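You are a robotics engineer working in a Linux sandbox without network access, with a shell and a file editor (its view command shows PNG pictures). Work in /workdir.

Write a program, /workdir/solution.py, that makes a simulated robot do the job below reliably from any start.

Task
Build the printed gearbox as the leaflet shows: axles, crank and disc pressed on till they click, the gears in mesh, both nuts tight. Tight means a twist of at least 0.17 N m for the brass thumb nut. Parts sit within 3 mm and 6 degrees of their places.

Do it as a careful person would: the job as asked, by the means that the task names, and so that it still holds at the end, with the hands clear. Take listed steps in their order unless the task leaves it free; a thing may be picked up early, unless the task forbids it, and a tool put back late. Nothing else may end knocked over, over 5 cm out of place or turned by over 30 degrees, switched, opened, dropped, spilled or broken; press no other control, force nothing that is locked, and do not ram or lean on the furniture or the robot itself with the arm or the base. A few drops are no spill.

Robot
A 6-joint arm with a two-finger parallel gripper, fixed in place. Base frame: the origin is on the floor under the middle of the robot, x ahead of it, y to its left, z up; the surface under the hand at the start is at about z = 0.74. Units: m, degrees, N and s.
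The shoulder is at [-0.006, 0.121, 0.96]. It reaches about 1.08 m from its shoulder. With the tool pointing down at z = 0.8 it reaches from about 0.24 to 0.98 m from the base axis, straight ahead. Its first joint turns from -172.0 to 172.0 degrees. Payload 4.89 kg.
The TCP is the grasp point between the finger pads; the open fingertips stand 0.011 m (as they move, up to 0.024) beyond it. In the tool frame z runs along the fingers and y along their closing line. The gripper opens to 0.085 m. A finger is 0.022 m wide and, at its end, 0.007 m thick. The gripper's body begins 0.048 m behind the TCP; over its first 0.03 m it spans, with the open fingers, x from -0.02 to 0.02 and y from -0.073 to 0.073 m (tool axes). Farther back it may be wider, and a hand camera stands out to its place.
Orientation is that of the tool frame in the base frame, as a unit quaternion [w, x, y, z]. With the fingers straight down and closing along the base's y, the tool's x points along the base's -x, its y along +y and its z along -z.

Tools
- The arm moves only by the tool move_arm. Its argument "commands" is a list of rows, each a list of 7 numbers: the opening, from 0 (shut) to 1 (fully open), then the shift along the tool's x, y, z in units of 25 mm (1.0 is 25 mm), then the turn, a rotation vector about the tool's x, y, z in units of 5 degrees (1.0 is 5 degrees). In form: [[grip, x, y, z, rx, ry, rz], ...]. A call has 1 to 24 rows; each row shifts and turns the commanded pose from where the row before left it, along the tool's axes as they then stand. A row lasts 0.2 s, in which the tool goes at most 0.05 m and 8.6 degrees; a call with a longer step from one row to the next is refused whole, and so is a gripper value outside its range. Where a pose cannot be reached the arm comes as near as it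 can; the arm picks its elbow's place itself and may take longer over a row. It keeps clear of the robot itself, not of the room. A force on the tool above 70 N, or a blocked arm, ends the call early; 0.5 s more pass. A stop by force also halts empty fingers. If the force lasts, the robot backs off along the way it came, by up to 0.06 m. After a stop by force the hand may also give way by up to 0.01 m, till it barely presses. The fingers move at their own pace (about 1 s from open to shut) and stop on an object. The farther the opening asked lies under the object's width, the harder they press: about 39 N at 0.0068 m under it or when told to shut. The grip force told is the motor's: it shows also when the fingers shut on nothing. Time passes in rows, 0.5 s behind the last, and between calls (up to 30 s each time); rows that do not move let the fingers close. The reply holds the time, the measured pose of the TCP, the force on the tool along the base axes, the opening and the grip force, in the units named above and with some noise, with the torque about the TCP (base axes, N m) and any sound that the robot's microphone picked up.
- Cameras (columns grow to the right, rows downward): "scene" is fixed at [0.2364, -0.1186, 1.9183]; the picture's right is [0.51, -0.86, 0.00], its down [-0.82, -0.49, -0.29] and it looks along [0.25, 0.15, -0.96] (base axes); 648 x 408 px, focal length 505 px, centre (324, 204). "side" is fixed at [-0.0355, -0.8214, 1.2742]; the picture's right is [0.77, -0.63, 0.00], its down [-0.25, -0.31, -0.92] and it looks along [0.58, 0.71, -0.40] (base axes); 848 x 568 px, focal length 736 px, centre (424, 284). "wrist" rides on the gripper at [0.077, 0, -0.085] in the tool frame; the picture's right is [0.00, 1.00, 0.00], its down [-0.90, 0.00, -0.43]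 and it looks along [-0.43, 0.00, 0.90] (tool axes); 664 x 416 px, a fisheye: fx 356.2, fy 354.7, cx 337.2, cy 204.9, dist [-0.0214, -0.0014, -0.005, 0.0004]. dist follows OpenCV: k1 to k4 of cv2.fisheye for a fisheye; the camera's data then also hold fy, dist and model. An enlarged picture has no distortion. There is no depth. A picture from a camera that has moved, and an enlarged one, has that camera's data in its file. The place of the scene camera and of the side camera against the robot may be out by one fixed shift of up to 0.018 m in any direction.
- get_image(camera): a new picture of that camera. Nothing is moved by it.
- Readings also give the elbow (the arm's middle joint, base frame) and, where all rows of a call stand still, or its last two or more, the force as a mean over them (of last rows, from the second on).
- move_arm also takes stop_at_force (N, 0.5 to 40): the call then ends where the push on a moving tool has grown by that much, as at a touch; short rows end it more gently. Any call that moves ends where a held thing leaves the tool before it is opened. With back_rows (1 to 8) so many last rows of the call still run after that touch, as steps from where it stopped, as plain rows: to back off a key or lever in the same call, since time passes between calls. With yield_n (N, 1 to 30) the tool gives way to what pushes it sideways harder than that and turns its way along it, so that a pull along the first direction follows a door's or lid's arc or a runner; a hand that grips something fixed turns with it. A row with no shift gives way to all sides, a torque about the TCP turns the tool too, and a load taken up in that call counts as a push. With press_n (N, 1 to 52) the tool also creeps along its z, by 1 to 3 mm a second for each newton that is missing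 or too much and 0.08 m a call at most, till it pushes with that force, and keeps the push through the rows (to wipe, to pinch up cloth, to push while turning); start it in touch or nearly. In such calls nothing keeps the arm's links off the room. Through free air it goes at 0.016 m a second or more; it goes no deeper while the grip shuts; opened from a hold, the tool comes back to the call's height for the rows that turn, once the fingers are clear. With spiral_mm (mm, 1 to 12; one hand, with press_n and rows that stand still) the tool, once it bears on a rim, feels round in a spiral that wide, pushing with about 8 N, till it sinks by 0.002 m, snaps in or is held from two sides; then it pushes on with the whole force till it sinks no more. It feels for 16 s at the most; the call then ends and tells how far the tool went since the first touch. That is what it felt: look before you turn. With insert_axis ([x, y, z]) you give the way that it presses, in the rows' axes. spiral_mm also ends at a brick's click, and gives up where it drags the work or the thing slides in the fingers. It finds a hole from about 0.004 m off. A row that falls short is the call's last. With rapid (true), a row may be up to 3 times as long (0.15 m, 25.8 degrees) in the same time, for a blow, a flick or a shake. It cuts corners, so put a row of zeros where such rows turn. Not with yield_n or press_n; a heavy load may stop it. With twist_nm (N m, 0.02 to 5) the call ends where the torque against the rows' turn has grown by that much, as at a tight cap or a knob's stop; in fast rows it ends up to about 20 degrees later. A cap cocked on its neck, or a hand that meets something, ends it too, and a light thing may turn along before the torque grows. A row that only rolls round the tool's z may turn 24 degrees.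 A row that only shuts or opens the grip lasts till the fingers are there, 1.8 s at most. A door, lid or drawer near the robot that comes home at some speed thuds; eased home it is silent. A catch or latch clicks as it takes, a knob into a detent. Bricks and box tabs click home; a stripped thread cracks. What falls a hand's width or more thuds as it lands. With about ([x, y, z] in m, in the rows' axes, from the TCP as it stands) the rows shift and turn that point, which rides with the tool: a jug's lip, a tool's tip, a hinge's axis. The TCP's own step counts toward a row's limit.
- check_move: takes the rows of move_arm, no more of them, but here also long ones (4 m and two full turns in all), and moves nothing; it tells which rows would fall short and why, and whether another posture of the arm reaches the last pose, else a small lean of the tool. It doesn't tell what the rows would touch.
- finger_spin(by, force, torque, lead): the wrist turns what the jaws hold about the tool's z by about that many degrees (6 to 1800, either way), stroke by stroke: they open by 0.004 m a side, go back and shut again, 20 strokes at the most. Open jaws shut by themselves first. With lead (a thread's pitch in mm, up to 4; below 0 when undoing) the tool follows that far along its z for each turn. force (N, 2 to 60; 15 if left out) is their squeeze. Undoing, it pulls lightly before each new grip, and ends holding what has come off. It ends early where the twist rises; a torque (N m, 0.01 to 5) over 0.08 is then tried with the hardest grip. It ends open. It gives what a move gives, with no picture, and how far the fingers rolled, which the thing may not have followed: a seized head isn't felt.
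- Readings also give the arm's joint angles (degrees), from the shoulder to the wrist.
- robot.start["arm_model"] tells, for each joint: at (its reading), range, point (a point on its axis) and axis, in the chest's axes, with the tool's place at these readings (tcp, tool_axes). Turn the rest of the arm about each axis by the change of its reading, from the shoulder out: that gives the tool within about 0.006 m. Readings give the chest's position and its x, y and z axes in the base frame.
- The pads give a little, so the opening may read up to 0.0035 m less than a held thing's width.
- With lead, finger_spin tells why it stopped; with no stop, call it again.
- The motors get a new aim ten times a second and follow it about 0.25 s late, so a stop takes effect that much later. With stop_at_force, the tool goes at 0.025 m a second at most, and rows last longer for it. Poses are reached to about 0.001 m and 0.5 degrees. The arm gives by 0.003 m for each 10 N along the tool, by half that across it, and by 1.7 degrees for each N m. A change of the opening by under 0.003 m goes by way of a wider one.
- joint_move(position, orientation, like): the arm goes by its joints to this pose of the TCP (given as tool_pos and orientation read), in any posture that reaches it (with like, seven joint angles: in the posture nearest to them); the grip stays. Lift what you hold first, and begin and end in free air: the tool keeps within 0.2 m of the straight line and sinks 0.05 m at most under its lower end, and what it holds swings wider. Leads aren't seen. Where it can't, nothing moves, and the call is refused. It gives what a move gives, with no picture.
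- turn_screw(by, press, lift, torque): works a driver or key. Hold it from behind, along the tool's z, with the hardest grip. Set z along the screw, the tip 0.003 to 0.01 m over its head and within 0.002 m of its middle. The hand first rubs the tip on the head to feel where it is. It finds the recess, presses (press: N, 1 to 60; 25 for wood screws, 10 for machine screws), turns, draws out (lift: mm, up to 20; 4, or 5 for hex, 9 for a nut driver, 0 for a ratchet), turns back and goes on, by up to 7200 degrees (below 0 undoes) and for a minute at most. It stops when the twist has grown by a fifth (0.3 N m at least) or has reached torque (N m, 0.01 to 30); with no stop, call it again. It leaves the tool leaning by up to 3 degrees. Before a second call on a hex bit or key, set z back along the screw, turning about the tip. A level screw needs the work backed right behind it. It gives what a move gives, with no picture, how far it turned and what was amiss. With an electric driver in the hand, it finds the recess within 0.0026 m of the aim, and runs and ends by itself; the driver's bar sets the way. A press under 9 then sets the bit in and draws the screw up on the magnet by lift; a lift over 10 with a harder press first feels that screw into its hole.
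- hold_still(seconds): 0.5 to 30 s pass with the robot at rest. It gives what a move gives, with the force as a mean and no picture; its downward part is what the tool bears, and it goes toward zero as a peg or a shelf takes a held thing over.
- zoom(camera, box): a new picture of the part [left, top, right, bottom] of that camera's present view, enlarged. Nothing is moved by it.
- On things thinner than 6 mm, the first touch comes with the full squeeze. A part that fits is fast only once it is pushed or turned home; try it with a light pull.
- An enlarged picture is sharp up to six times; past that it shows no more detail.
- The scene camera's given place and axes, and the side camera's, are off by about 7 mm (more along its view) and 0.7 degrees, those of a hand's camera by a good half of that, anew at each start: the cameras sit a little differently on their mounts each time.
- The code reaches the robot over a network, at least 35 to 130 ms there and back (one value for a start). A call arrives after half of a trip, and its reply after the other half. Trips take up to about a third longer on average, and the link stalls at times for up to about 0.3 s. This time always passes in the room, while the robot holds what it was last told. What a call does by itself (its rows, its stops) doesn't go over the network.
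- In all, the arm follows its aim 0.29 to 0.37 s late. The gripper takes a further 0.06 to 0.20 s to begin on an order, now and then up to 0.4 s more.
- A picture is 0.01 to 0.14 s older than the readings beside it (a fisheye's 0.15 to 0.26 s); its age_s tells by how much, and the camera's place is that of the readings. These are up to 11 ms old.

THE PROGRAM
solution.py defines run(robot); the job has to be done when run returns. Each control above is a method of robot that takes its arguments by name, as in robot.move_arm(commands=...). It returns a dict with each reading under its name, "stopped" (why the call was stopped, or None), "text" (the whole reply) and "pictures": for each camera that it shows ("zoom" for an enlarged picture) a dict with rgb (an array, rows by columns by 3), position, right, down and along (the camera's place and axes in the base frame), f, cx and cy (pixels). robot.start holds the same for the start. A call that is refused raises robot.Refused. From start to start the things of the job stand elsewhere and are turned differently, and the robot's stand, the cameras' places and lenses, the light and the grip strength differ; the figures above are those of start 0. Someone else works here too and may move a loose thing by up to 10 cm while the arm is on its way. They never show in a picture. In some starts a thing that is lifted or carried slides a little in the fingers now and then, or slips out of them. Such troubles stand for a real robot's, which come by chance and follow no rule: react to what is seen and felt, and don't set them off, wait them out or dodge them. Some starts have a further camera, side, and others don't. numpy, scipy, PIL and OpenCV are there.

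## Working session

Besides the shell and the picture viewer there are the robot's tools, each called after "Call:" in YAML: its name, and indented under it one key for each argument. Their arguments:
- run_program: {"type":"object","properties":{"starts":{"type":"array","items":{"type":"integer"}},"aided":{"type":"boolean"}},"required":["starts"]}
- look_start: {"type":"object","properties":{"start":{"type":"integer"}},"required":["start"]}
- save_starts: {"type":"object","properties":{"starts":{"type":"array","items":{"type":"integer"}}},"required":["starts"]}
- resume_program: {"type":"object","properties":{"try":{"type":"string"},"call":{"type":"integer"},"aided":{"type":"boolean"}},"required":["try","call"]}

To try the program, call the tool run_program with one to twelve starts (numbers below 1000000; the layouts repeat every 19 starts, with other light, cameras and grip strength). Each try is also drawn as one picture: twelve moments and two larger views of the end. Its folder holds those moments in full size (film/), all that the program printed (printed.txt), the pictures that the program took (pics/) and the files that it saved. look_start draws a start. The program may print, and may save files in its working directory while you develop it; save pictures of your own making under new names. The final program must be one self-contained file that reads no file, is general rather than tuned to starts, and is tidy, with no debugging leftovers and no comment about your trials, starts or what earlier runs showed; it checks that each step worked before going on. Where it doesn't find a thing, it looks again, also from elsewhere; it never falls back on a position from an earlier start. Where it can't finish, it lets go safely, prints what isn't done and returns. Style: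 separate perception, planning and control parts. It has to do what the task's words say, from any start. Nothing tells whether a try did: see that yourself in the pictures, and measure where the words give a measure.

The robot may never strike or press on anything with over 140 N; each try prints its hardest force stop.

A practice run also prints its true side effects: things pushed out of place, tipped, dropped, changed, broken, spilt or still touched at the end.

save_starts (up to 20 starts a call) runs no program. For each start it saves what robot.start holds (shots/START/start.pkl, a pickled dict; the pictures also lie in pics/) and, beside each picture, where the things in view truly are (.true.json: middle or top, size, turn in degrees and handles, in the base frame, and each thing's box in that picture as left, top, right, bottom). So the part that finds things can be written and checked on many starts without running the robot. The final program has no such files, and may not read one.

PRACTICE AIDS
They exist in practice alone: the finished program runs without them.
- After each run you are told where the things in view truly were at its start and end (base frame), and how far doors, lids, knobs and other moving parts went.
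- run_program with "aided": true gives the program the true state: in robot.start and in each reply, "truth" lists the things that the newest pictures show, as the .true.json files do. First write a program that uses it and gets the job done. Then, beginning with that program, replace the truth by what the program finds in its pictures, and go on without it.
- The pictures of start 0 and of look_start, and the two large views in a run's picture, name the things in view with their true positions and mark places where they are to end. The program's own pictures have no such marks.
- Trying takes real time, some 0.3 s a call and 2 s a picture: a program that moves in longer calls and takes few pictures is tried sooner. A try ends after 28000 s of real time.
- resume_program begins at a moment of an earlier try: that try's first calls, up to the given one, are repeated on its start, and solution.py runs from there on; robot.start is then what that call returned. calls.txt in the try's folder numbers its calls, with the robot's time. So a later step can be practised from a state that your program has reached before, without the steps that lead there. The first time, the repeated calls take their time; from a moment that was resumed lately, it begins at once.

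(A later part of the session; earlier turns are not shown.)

Call:
run_program:
  starts: [65,66,67,68,69,70,71,72]

```text
start 65: the program ran to its end; ended at 1201 s after 571 calls; force stops 0; side effects: none; picture: runs/022_start65/film.png
truly, at the start (base frame, m): gearbox base middle [0.659, -0.019, 0.785], turned 21.0 degrees; short spacer middle [0.572, 0.209, 0.744], turned 126.0 degrees; medium spacer middle [0.885, 0.336, 0.749], turned -10.0 degrees; long spacer middle [0.655, 0.164, 0.759], turned 81.0 degrees; medium spacer middle [0.578, 0.116, 0.749], turned -78.0 degrees; short spacer middle [0.842, 0.387, 0.75], turned -94.0 degrees; orange tall pinion middle [0.684, -0.338, 0.779], turned 163.0 degrees; blue double gear middle [0.844, -0.073, 0.749], turned -111.0 degrees; green double gear middle [0.561, -0.298, 0.749], turned -78.0 degrees; red output gear middle [0.941, -0.317, 0.759], turned 65.0 degrees; bridge bar middle [0.828, -0.335, 0.762], turned -90.0 degrees; bridge pillar middle [0.737, 0.292, 0.769], turned 104.0 degrees; bridge pillar middle [0.918, 0.277, 0.763], turned 130.0 degrees; steel axle middle [0.816, 0.345, 0.781], turned -90.0 degrees; steel axle middle [0.816, 0.285, 0.781], turned -90.0 degrees; steel axle middle [0.816, 0.225, 0.781], turned -90.0 degrees
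truly, at the end (base frame, m): gearbox base middle [0.658, -0.018, 0.785], turned 21.0 degrees; short spacer middle [0.64, -0.025, 0.766], turned 146.0 degrees; medium spacer middle [0.64, -0.025, 0.798], turned -4.0 degrees; long spacer middle [0.713, 0.003, 0.775], turned 102.0 degrees; medium spacer middle [0.677, -0.011, 0.771], turned -57.0 degrees; short spacer middle [0.676, -0.011, 0.802], turned -87.0 degrees; orange tall pinion middle [0.604, -0.039, 0.795], turned -144.0 degrees; blue double gear middle [0.641, -0.025, 0.78], turned -82.0 degrees; green double gear middle [0.677, -0.011, 0.789], turned -28.0 degrees; red output gear middle [0.713, 0.003, 0.808], turned 127.0 degrees; bridge bar middle [0.658, -0.019, 0.812], turned 21.0 degrees; bridge pillar middle [0.561, -0.055, 0.785], turned 110.0 degrees; bridge pillar middle [0.755, 0.019, 0.785], turned 135.0 degrees; steel axle middle [0.676, -0.011, 0.783], turned -84.0 degrees; steel axle middle [0.64, -0.025, 0.783], turned -84.0 degrees; steel axle middle [0.604, -0.039, 0.783], turned -69.0 degrees
the short spacer at x = -19 mm: it is no longer where it was
the short spacer at x = -19 mm: it is no longer where it was
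The gearbox is built.

start 66: the program ran to its end; ended at 1268 s after 593 calls; force stops 0; side effects: none; picture: runs/022_start66/film.png
truly, at the start (base frame, m): gearbox base middle [0.504, 0.052, 0.785], turned 63.0 degrees; short spacer middle [0.443, 0.493, 0.744], turned -179.0 degrees; medium spacer middle [0.635, 0.486, 0.755], turned 154.0 degrees; long spacer middle [0.45, 0.554, 0.753], turned -75.0 degrees; medium spacer middle [0.41, 0.341, 0.749], turned 146.0 degrees; short spacer middle [0.599, 0.377, 0.75], turned -84.0 degrees; orange tall pinion middle [0.746, -0.266, 0.773], turned -78.0 degrees; blue double gear middle [0.306, -0.234, 0.749], turned -119.0 degrees; green double gear middle [0.707, 0.027, 0.749], turned -105.0 degrees; red output gear middle [0.541, -0.239, 0.765], turned -114.0 degrees; bridge bar middle [0.678, -0.235, 0.762], turned -90.0 degrees; bridge pillar middle [0.625, 0.417, 0.769], turned -54.0 degrees; bridge pillar middle [0.422, 0.39, 0.763], turned -152.0 degrees; steel axle middle [0.666, 0.445, 0.781], turned -90.0 degrees; steel axle middle [0.666, 0.385, 0.781], turned -90.0 degrees; steel axle middle [0.666, 0.325, 0.781], turned -90.0 degrees
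truly, at the end (base frame, m): gearbox base middle [0.502, 0.052, 0.785], turned 63.0 degrees; short spacer middle [0.511, 0.07, 0.802], turned -161.0 degrees; medium spacer middle [0.492, 0.035, 0.798], turned 127.0 degrees; long spacer middle [0.528, 0.104, 0.775], turned -57.0 degrees; medium spacer middle [0.51, 0.069, 0.771], turned 179.0 degrees; short spacer middle [0.493, 0.035, 0.766], turned -81.0 degrees; orange tall pinion middle [0.475, 0.0, 0.795], turned 19.0 degrees; blue double gear middle [0.492, 0.035, 0.78], turned 16.0 degrees; green double gear middle [0.511, 0.069, 0.789], turned -30.0 degrees; red output gear middle [0.529, 0.103, 0.808], turned -5.0 degrees; bridge bar middle [0.502, 0.052, 0.812], turned 63.0 degrees; bridge pillar middle [0.55, 0.145, 0.785], turned -20.0 degrees; bridge pillar middle [0.454, -0.04, 0.785], turned -119.0 degrees; steel axle middle [0.528, 0.104, 0.783], turned -58.0 degrees; steel axle middle [0.511, 0.069, 0.783], turned -43.0 degrees; steel axle middle [0.493, 0.035, 0.783], turned -43.0 degrees
The gearbox is built.

start 67: the program ran to its end; ended at 1263 s after 570 calls; force stops 0; side effects: none; picture: runs/022_start67/film.png
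truly, at the start (base frame, m): gearbox base middle [0.652, 0.046, 0.785], turned -90.0 degrees; short spacer middle [0.579, 0.453, 0.744], turned -172.0 degrees; medium spacer middle [0.772, 0.107, 0.749], turned 6.0 degrees; long spacer middle [0.786, 0.053, 0.753], turned 6.0 degrees; medium spacer middle [0.492, 0.54, 0.749], turned -119.0 degrees; short spacer middle [0.724, 0.175, 0.744], turned 81.0 degrees; orange tall pinion middle [0.539, 0.025, 0.773], turned -7.0 degrees; blue double gear middle [0.668, -0.183, 0.755], turned -88.0 degrees; green double gear middle [0.626, -0.309, 0.755], turned 97.0 degrees; red output gear middle [0.812, -0.028, 0.759], turned 157.0 degrees; bridge bar middle [0.778, -0.235, 0.762], turned -90.0 degrees; bridge pillar middle [0.502, 0.24, 0.763], turned -124.0 degrees; bridge pillar middle [0.789, 0.162, 0.763], turned -89.0 degrees; steel axle middle [0.766, 0.445, 0.781], turned -90.0 degrees; steel axle middle [0.766, 0.385, 0.781], turned -90.0 degrees; steel axle middle [0.766, 0.325, 0.781], turned -90.0 degrees
truly, at the end (base frame, m): gearbox base middle [0.65, 0.047, 0.785], turned -90.0 degrees; short spacer middle [0.65, 0.028, 0.802], turned 97.0 degrees; medium spacer middle [0.65, 0.028, 0.771], turned -99.0 degrees; long spacer middle [0.65, -0.011, 0.775], turned -85.0 degrees; medium spacer middle [0.65, 0.067, 0.798], turned 105.0 degrees; short spacer middle [0.65, 0.066, 0.766], turned -10.0 degrees; orange tall pinion middle [0.65, 0.105, 0.795], turned -89.0 degrees; blue double gear middle [0.65, 0.066, 0.78], turned -133.0 degrees; green double gear middle [0.65, 0.028, 0.789], turned 41.0 degrees; red output gear middle [0.65, -0.011, 0.808], turned 71.0 degrees; bridge bar middle [0.65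, 0.047, 0.812], turned -90.0 degrees; bridge pillar middle [0.65, -0.057, 0.785], turned 130.0 degrees; bridge pillar middle [0.65, 0.151, 0.785], turned 2.0 degrees; steel axle middle [0.65, -0.011, 0.783], turned 150.0 degrees; steel axle middle [0.65, 0.028, 0.783], turned 165.0 degrees; steel axle middle [0.65, 0.066, 0.783], turned 165.0 degrees
The gearbox is built.

start 68: the program ran to its end; ended at 1245 s after 573 calls; force stops 0; side effects: none; picture: runs/022_start68/film.png
truly, at the start (base frame, m): gearbox base middle [0.479, -0.024, 0.785], turned -5.0 degrees; short spacer middle [0.454, 0.255, 0.744], turned 94.0 degrees; medium spacer middle [0.563, 0.405, 0.755], turned -74.0 degrees; long spacer middle [0.722, 0.099, 0.753], turned -4.0 degrees; medium spacer middle [0.751, 0.035, 0.749], turned 120.0 degrees; short spacer middle [0.739, 0.141, 0.744], turned 25.0 degrees; orange tall pinion middle [0.83, -0.279, 0.773], turned 71.0 degrees; blue double gear middle [0.57, -0.171, 0.755], turned -47.0 degrees; green double gear middle [0.578, -0.309, 0.755], turned -102.0 degrees; red output gear middle [0.903, -0.224, 0.759], turned -25.0 degrees; bridge bar middle [0.728, -0.235, 0.762], turned -90.0 degrees; bridge pillar middle [0.677, 0.251, 0.769], turned 31.0 degrees; bridge pillar middle [0.606, 0.487, 0.769], turned 111.0 degrees; steel axle middle [0.716, 0.445, 0.781], turned -90.0 degrees; steel axle middle [0.716, 0.385, 0.781], turned -90.0 degrees; steel axle middle [0.716, 0.325, 0.781], turned -90.0 degrees
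truly, at the end (base frame, m): gearbox base middle [0.477, -0.023, 0.785], turned -5.0 degrees; short spacer middle [0.458, -0.022, 0.766], turned 72.0 degrees; medium spacer middle [0.458, -0.022, 0.798], turned -79.0 degrees; long spacer middle [0.535, -0.029, 0.775], turned -9.0 degrees; medium spacer middle [0.496, -0.025, 0.771], turned 130.0 degrees; short spacer middle [0.497, -0.026, 0.802], turned 20.0 degrees; orange tall pinion middle [0.419, -0.018, 0.795], turned 100.0 degrees; blue double gear middle [0.458, -0.022, 0.78], turned -26.0 degrees; green double gear middle [0.496, -0.026, 0.789], turned -81.0 degrees; red output gear middle [0.535, -0.029, 0.808], turned 32.0 degrees; bridge bar middle [0.477, -0.024, 0.812], turned -5.0 degrees; bridge pillar middle [0.373, -0.014, 0.785], turned 10.0 degrees; bridge pillar middle [0.581, -0.033, 0.785], turned 75.0 degrees; steel axle middle [0.535, -0.029, 0.783], turned -125.0 degrees; steel axle middle [0.496, -0.025, 0.783], turned -110.0 degrees; steel axle middle [0.458, -0.022, 0.783], turned -110.0 degrees
the green gear at x = 19 mm: it is no longer where it was
the green gear at x = 19 mm: it is no longer where it was
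The gearbox is built.

start 69: the program ran to its end; ended at 1308 s after 607 calls; force stops 0; side effects: none; picture: runs/022_start69/film.png
truly, at the start (base frame, m): gearbox base middle [0.712, 0.111, 0.785], turned -90.0 degrees; short spacer middle [0.66, 0.598, 0.744], turned 172.0 degrees; medium spacer middle [0.663, 0.413, 0.755], turned -15.0 degrees; long spacer middle [0.633, 0.226, 0.753], turned -111.0 degrees; medium spacer middle [0.579, 0.159, 0.749], turned -44.0 degrees; short spacer middle [0.74, 0.58, 0.744], turned 116.0 degrees; orange tall pinion middle [0.583, -0.008, 0.773], turned -164.0 degrees; blue double gear middle [0.584, -0.329, 0.749], turned 97.0 degrees; green double gear middle [0.847, 0.113, 0.749], turned 62.0 degrees; red output gear middle [0.867, 0.014, 0.759], turned 64.0 degrees; bridge bar middle [0.828, -0.185, 0.762], turned -90.0 degrees; bridge pillar middle [0.786, 0.276, 0.769], turned -56.0 degrees; bridge pillar middle [0.95, 0.394, 0.763], turned -48.0 degrees; steel axle middle [0.816, 0.495, 0.781], turned -90.0 degrees; steel axle middle [0.816, 0.435, 0.781], turned -90.0 degrees; steel axle middle [0.816, 0.375, 0.781], turned -90.0 degrees
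truly, at the end (base frame, m): gearbox base middle [0.712, 0.11, 0.785], turned -90.0 degrees; short spacer middle [0.712, 0.091, 0.802], turned 53.0 degrees; medium spacer middle [0.712, 0.13, 0.798], turned -105.0 degrees; long spacer middle [0.712, 0.052, 0.775], turned 144.0 degrees; medium spacer middle [0.712, 0.091, 0.771], turned -134.0 degrees; short spacer middle [0.712, 0.13, 0.766], turned -34.0 degrees; orange tall pinion middle [0.712, 0.168, 0.795], turned -59.0 degrees; blue double gear middle [0.712, 0.13, 0.78], turned 49.0 degrees; green double gear middle [0.713, 0.091, 0.789], turned -17.0 degrees; red output gear middle [0.713, 0.052, 0.808], turned -11.0 degrees; bridge bar middle [0.713, 0.11, 0.812], turned -90.0 degrees; bridge pillar middle [0.712, 0.215, 0.785], turned 18.0 degrees; bridge pillar middle [0.713, 0.006, 0.785], turned -141.0 degrees; steel axle middle [0.712, 0.052, 0.783], turned 151.0 degrees; steel axle middle [0.712, 0.091, 0.783], turned 165.0 degrees; steel axle middle [0.712, 0.13, 0.783], turned 165.0 degrees
The gearbox is built.

start 70: the program ran to its end; ended at 1312 s after 597 calls; force stops 0; side effects: none; picture: runs/022_start70/film.png
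truly, at the start (base frame, m): gearbox base middle [0.624, 0.17, 0.785], turned -89.0 degrees; short spacer middle [0.596, 0.481, 0.75], turned 93.0 degrees; medium spacer middle [0.78, 0.28, 0.749], turned -148.0 degrees; long spacer middle [0.55, 0.435, 0.759], turned -139.0 degrees; medium spacer middle [0.787, 0.327, 0.749], turned 176.0 degrees; short spacer middle [0.725, 0.254, 0.744], turned -25.0 degrees; orange tall pinion middle [0.658, -0.153, 0.779], turned 115.0 degrees; blue double gear middle [0.833, -0.137, 0.749], turned 133.0 degrees; green double gear middle [0.392, -0.149, 0.749], turned -59.0 degrees; red output gear middle [0.667, -0.083, 0.765], turned -6.0 degrees; bridge bar middle [0.728, -0.135, 0.762], turned -90.0 degrees; bridge pillar middle [0.549, 0.207, 0.763], turned 21.0 degrees; bridge pillar middle [0.555, 0.396, 0.769], turned -121.0 degrees; steel axle middle [0.716, 0.545, 0.781], turned -90.0 degrees; steel axle middle [0.716, 0.485, 0.781], turned -90.0 degrees; steel axle middle [0.716, 0.425, 0.781], turned -90.0 degrees
truly, at the end (base frame, m): gearbox base middle [0.624, 0.17, 0.785], turned -89.0 degrees; short spacer middle [0.624, 0.151, 0.802], turned 156.0 degrees; medium spacer middle [0.624, 0.15, 0.771], turned -73.0 degrees; long spacer middle [0.625, 0.111, 0.775], turned 56.0 degrees; medium spacer middle [0.623, 0.189, 0.798], turned -108.0 degrees; short spacer middle [0.624, 0.189, 0.766], turned 51.0 degrees; orange tall pinion middle [0.623, 0.228, 0.795], turned -134.0 degrees; blue double gear middle [0.624, 0.189, 0.78], turned -110.0 degrees; green double gear middle [0.624, 0.151, 0.789], turned 72.0 degrees; red output gear middle [0.625, 0.111, 0.808], turned -67.0 degrees; bridge bar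 middle [0.624, 0.17, 0.812], turned 91.0 degrees; bridge pillar middle [0.623, 0.274, 0.785], turned 96.0 degrees; bridge pillar middle [0.625, 0.066, 0.785], turned 121.0 degrees; steel axle middle [0.625, 0.111, 0.783], turned 151.0 degrees; steel axle middle [0.624, 0.15, 0.783], turned -29.0 degrees; steel axle middle [0.623, 0.189, 0.783], turned -29.0 degrees
the output gear at x = 58 mm: it is no longer where it was
the output gear at x = 58 mm: it is no longer where it was
The gearbox is built.

start 71: the program ran to its end; ended at 1537 s after 713 calls; force stops 0; side effects: none; picture: runs/022_start71/film.png
truly, at the start (base frame, m): gearbox base middle [0.686, 0.098, 0.785], turned -90.0 degrees; short spacer middle [0.585, 0.408, 0.75], turned -175.0 degrees; medium spacer middle [0.771, 0.546, 0.755], turned 126.0 degrees; long spacer middle [0.78, 0.595, 0.753], turned 32.0 degrees; medium spacer middle [0.981, 0.376, 0.749], turned -94.0 degrees; short spacer middle [0.721, 0.417, 0.75], turned -148.0 degrees; orange tall pinion middle [0.667, -0.065, 0.779], turned -52.0 degrees; blue double gear middle [0.703, -0.275, 0.755], turned -90.0 degrees; green double gear middle [0.52, -0.075, 0.749], turned -109.0 degrees; red output gear middle [0.522, -0.258, 0.759], turned 81.0 degrees; bridge bar middle [0.778, -0.185, 0.762], turned -90.0 degrees; bridge pillar middle [0.922, 0.371, 0.763], turned 100.0 degrees; bridge pillar middle [0.631, 0.283, 0.769], turned -70.0 degrees; steel axle middle [0.748, 0.507, 0.781], turned -89.0 degrees; steel axle middle [0.75, 0.447, 0.781], turned -89.0 degrees; steel axle middle [0.751, 0.387, 0.781], turned -89.0 degrees
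truly, at the end (base frame, m): gearbox base middle [0.685, 0.098, 0.785], turned -90.0 degrees; short spacer middle [0.685, 0.079, 0.802], turned 94.0 degrees; medium spacer middle [0.685, 0.078, 0.771], turned 16.0 degrees; long spacer middle [0.686, 0.039, 0.775], turned -102.0 degrees; medium spacer middle [0.686, 0.117, 0.798], turned 178.0 degrees; short spacer middle [0.685, 0.118, 0.766], turned 124.0 degrees; orange tall pinion middle [0.685, 0.156, 0.795], turned 58.0 degrees; blue double gear middle [0.686, 0.117, 0.78], turned 175.0 degrees; green double gear middle [0.686, 0.078, 0.789], turned -170.0 degrees; red output gear middle [0.686, 0.039, 0.808], turned 31.0 degrees; bridge bar middle [0.686, 0.097, 0.812], turned -89.0 degrees; bridge pillar middle [0.686, -0.006, 0.785], turned 4.0 degrees; bridge pillar middle [0.684, 0.202, 0.785], turned 6.0 degrees; steel axle middle [0.686, 0.04, 0.783], turned 150.0 degrees; steel axle middle [0.686, 0.078, 0.783], turned 152.0 degrees; steel axle middle [0.685, 0.117, 0.783], turned 169.0 degrees
the axle at x = -19 mm: it slipped out of the fingers
the blue gear at x = -19 mm: it slipped out of the fingers
the crank at x = -58 mm: it slipped out of the fingers
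The gearbox is built.

start 72: the program ran to its end; ended at 1284 s after 581 calls; force stops 0; side effects: none; picture: runs/022_start72/film.png
truly, at the start (base frame, m): gearbox base middle [0.668, 0.06, 0.785], turned -90.0 degrees; short spacer middle [0.573, 0.214, 0.744], turned -12.0 degrees; medium spacer middle [0.578, 0.099, 0.749], turned 126.0 degrees; long spacer middle [0.476, 0.397, 0.753], turned -127.0 degrees; medium spacer middle [0.807, 0.525, 0.749], turned -46.0 degrees; short spacer middle [0.941, 0.398, 0.744], turned 178.0 degrees; orange tall pinion middle [0.828, 0.024, 0.773], turned 61.0 degrees; blue double gear middle [0.922, -0.184, 0.749], turned 161.0 degrees; green double gear middle [0.492, -0.169, 0.749], turned -147.0 degrees; red output gear middle [0.669, -0.277, 0.765], turned -80.0 degrees; bridge bar middle [0.778, -0.235, 0.762], turned -90.0 degrees; bridge pillar middle [0.838, 0.231, 0.763], turned 176.0 degrees; bridge pillar middle [0.544, 0.49, 0.763], turned 80.0 degrees; steel axle middle [0.766, 0.445, 0.781], turned -90.0 degrees; steel axle middle [0.766, 0.385, 0.781], turned -90.0 degrees; steel axle middle [0.766, 0.325, 0.781], turned -90.0 degrees
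truly, at the end (base frame, m): gearbox base middle [0.667, 0.061, 0.785], turned -89.0 degrees; short spacer middle [0.667, 0.081, 0.766], turned -116.0 degrees; medium spacer middle [0.667, 0.042, 0.771], turned 37.0 degrees; long spacer middle [0.667, 0.003, 0.776], turned 114.0 degrees; medium spacer middle [0.667, 0.081, 0.798], turned 149.0 degrees; short spacer middle [0.667, 0.042, 0.802], turned 88.0 degrees; orange tall pinion middle [0.666, 0.12, 0.795], turned -14.0 degrees; blue double gear middle [0.667, 0.08, 0.78], turned 139.0 degrees; green double gear middle [0.667, 0.042, 0.789], turned 165.0 degrees; red output gear middle [0.668, 0.003, 0.809], turned -137.0 degrees; bridge bar middle [0.666, 0.061, 0.812], turned -90.0 degrees; bridge pillar middle [0.666, 0.166, 0.785], turned -93.0 degrees; bridge pillar middle [0.668, -0.042, 0.785], turned -51.0 degrees; steel axle middle [0.667, 0.003, 0.783], turned 151.0 degrees; steel axle middle [0.667, 0.042, 0.783], turned 166.0 degrees; steel axle middle [0.667, 0.081, 0.783], turned 166.0 degrees
The gearbox is built.
```

View /workdir/runs/022_start70/film.png

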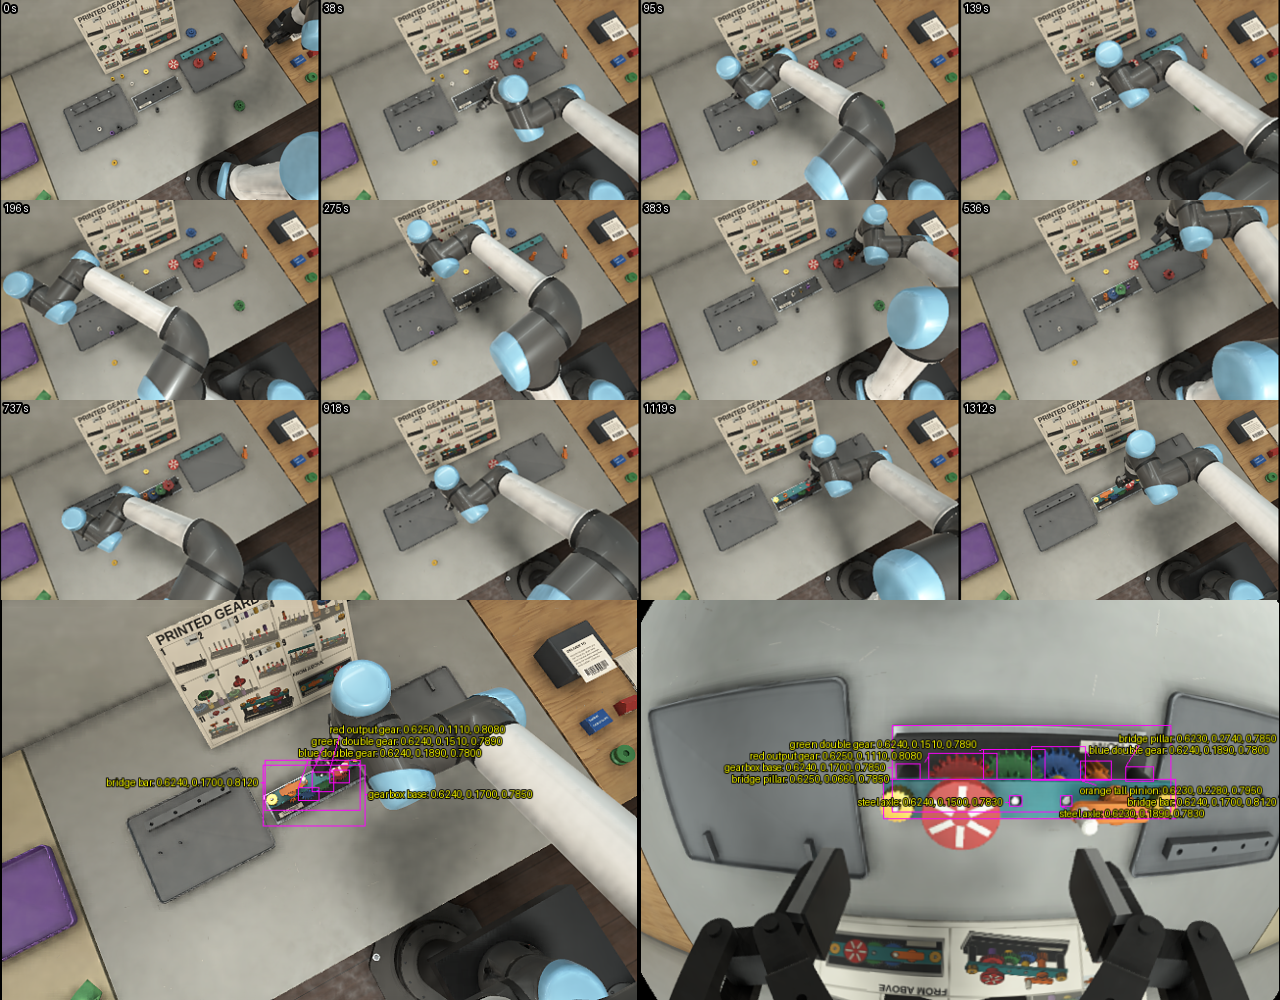

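```bash
cd /workdir; ls runs/022_start70 runs/022_start70/film; grep -n -i "bar" src/b_models.py src/e_plan.py | head -40
```

```text
runs/022_start70:
calls.txt
film
film.png
pics
printed.txt
solution.py

runs/022_start70/film:
00_0s.png
01_38s.png
02_95s.png
03_139s.png
04_196s.png
05_275s.png
06_383s.png
07_536s.png
08_737s.png
09_918s.png
10_1119s.png
11_1312s.png
src/b_models.py:39:BAR = Model("bridge bar", "teal", [block(116, 15, 0, 8)],
src/b_models.py:45:REVERSIBLE = (AXLE, SHORT, MEDIUM, LONG, PILLAR, NUT, BAR)
src/b_models.py:47:PARTS = (BAR, RED, DISC, PINION, CRANK, BLUE, GREEN, LONG, MEDIUM, NUT, SHORT, PILLAR, AXLE)
src/b_models.py:56:BAR_TRAY = tray("bar tray", *(block(20, 4, 6, 18, (85, y)) for y in (-81, 81)))
src/b_models.py:59:BAR_REST = 12 * MM    # the height of the blocks on which the bar lies in its tray
src/e_plan.py:18:         BAR: [Hold(30, (0, 8), -2, (0, 180))], DISC: [Hold(52, (15, 24), 12)],
src/e_plan.py:49:         Step(BAR, 0, 46, 68), Step(NUT, -STUD, 54, 68, 6), Step(NUT, STUD, 54, 68, 6),
src/e_plan.py:129:        return 0, model.period if model in (BAR, CRANK) else 0
src/e_plan.py:219:            direct, detour = plain or part.model in (AXLE, BAR), (12 if part.model is AXLE else 3) + setting(held, width)[0]
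```

```bash
cd /workdir && ls runs/022_start70/pics | tail -8; tail -30 runs/022_start70/calls.txt | cut -c1-220; cat > endv.py <<'EOF'
import sys,glob,cv2,numpy as np
rows=[]
for run in sys.argv[1:]:
    f=cv2.imread(f'runs/{run}/film.png')
    big=f[600:1000]
    ps=sorted(glob.glob(f'runs/{run}/pics/*.png'))
    last=cv2.imread(ps[-1]); last=cv2.resize(last,(int(last.shape[1]*400/last.shape[0]),400))
    sc=cv2.imread(sorted(glob.glob(f'runs/{run}/film/*.png'))[-1])
    sc=cv2.resize(sc,(640,400))
    r=np.hstack([sc,cv2.resize(last,(640,400))])
    cv2.putText(r,run,(5,20),0,.7,(0,255,255),2)
    rows.append(r)
cv2.imwrite('v/a.png',np.vstack(rows))
EOF
python endv.py 022_start65 022_start66 022_start67 022_start68
```

```text
634_zoom.json
634_zoom.png
637_zoom.json
637_zoom.png
646_zoom.json
646_zoom.png
648_zoom.json
648_zoom.png
568 1268.1 s move_arm
569 1268.2 s zoom
570 1272.9 s move_arm
571 1272.9 s zoom
572 1273.1 s get_image
573 1274.8 s move_arm
574 1279.7 s move_arm
575 1279.8 s zoom
576 1281.6 s move_arm
577 1283.3 s move_arm
578 1283.4 s zoom
579 1285.2 s move_arm
580 1288.5 s move_arm
581 1288.5 s zoom
582 1290.2 s move_arm
583 1291.6 s move_arm
584 1294.0 s move_arm
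585 1295.5 s move_arm
586 1296.7 s move_arm
587 1298.5 s move_arm
588 1300.0 s move_arm
589 1301.6 s move_arm
590 1301.7 s zoom
591 1306.0 s move_arm
592 1306.1 s zoom
593 1307.4 s move_arm
594 1308.6 s move_arm
595 1309.7 s move_arm
596 1311.1 s move_arm
597 1312.2 s move_arm
```

View /workdir/v/a.png

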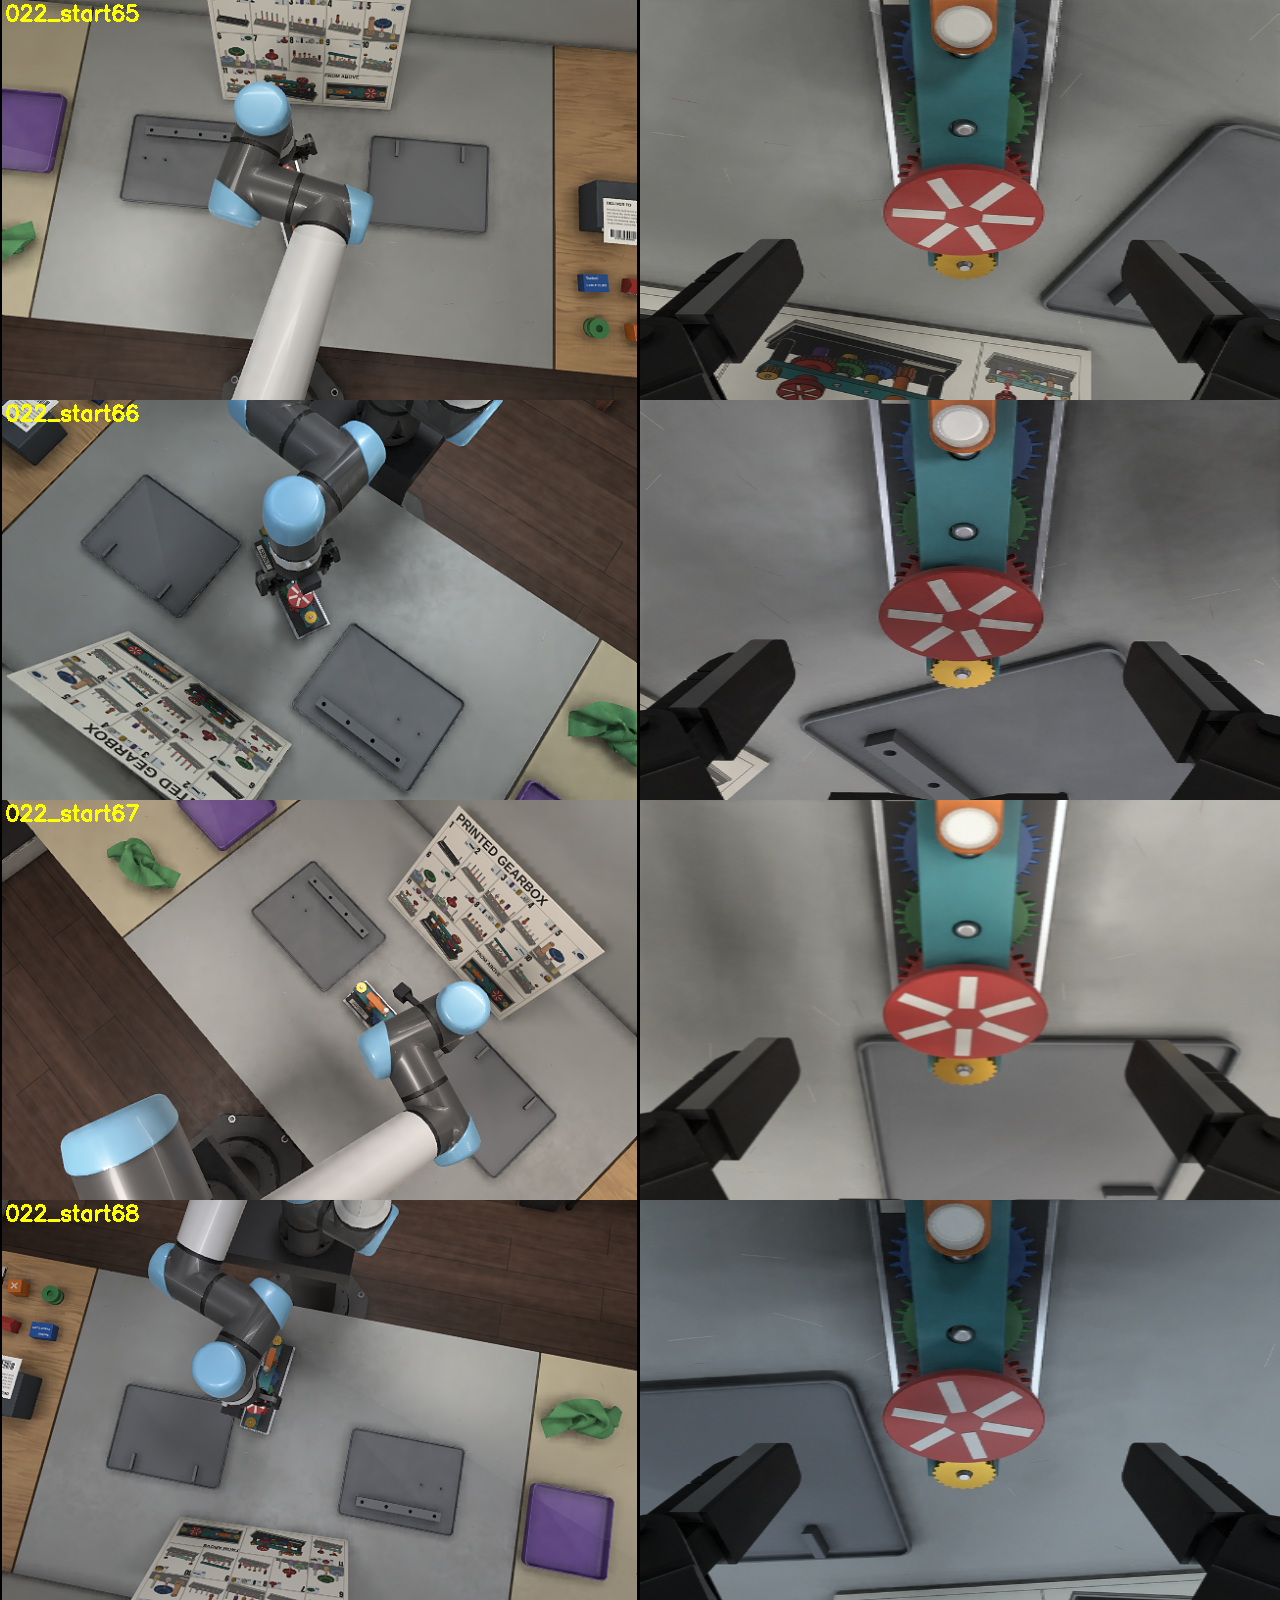

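```bash
cd /workdir && python endv.py 022_start69 022_start70 022_start71 022_start72
```

```text
(no output)
```

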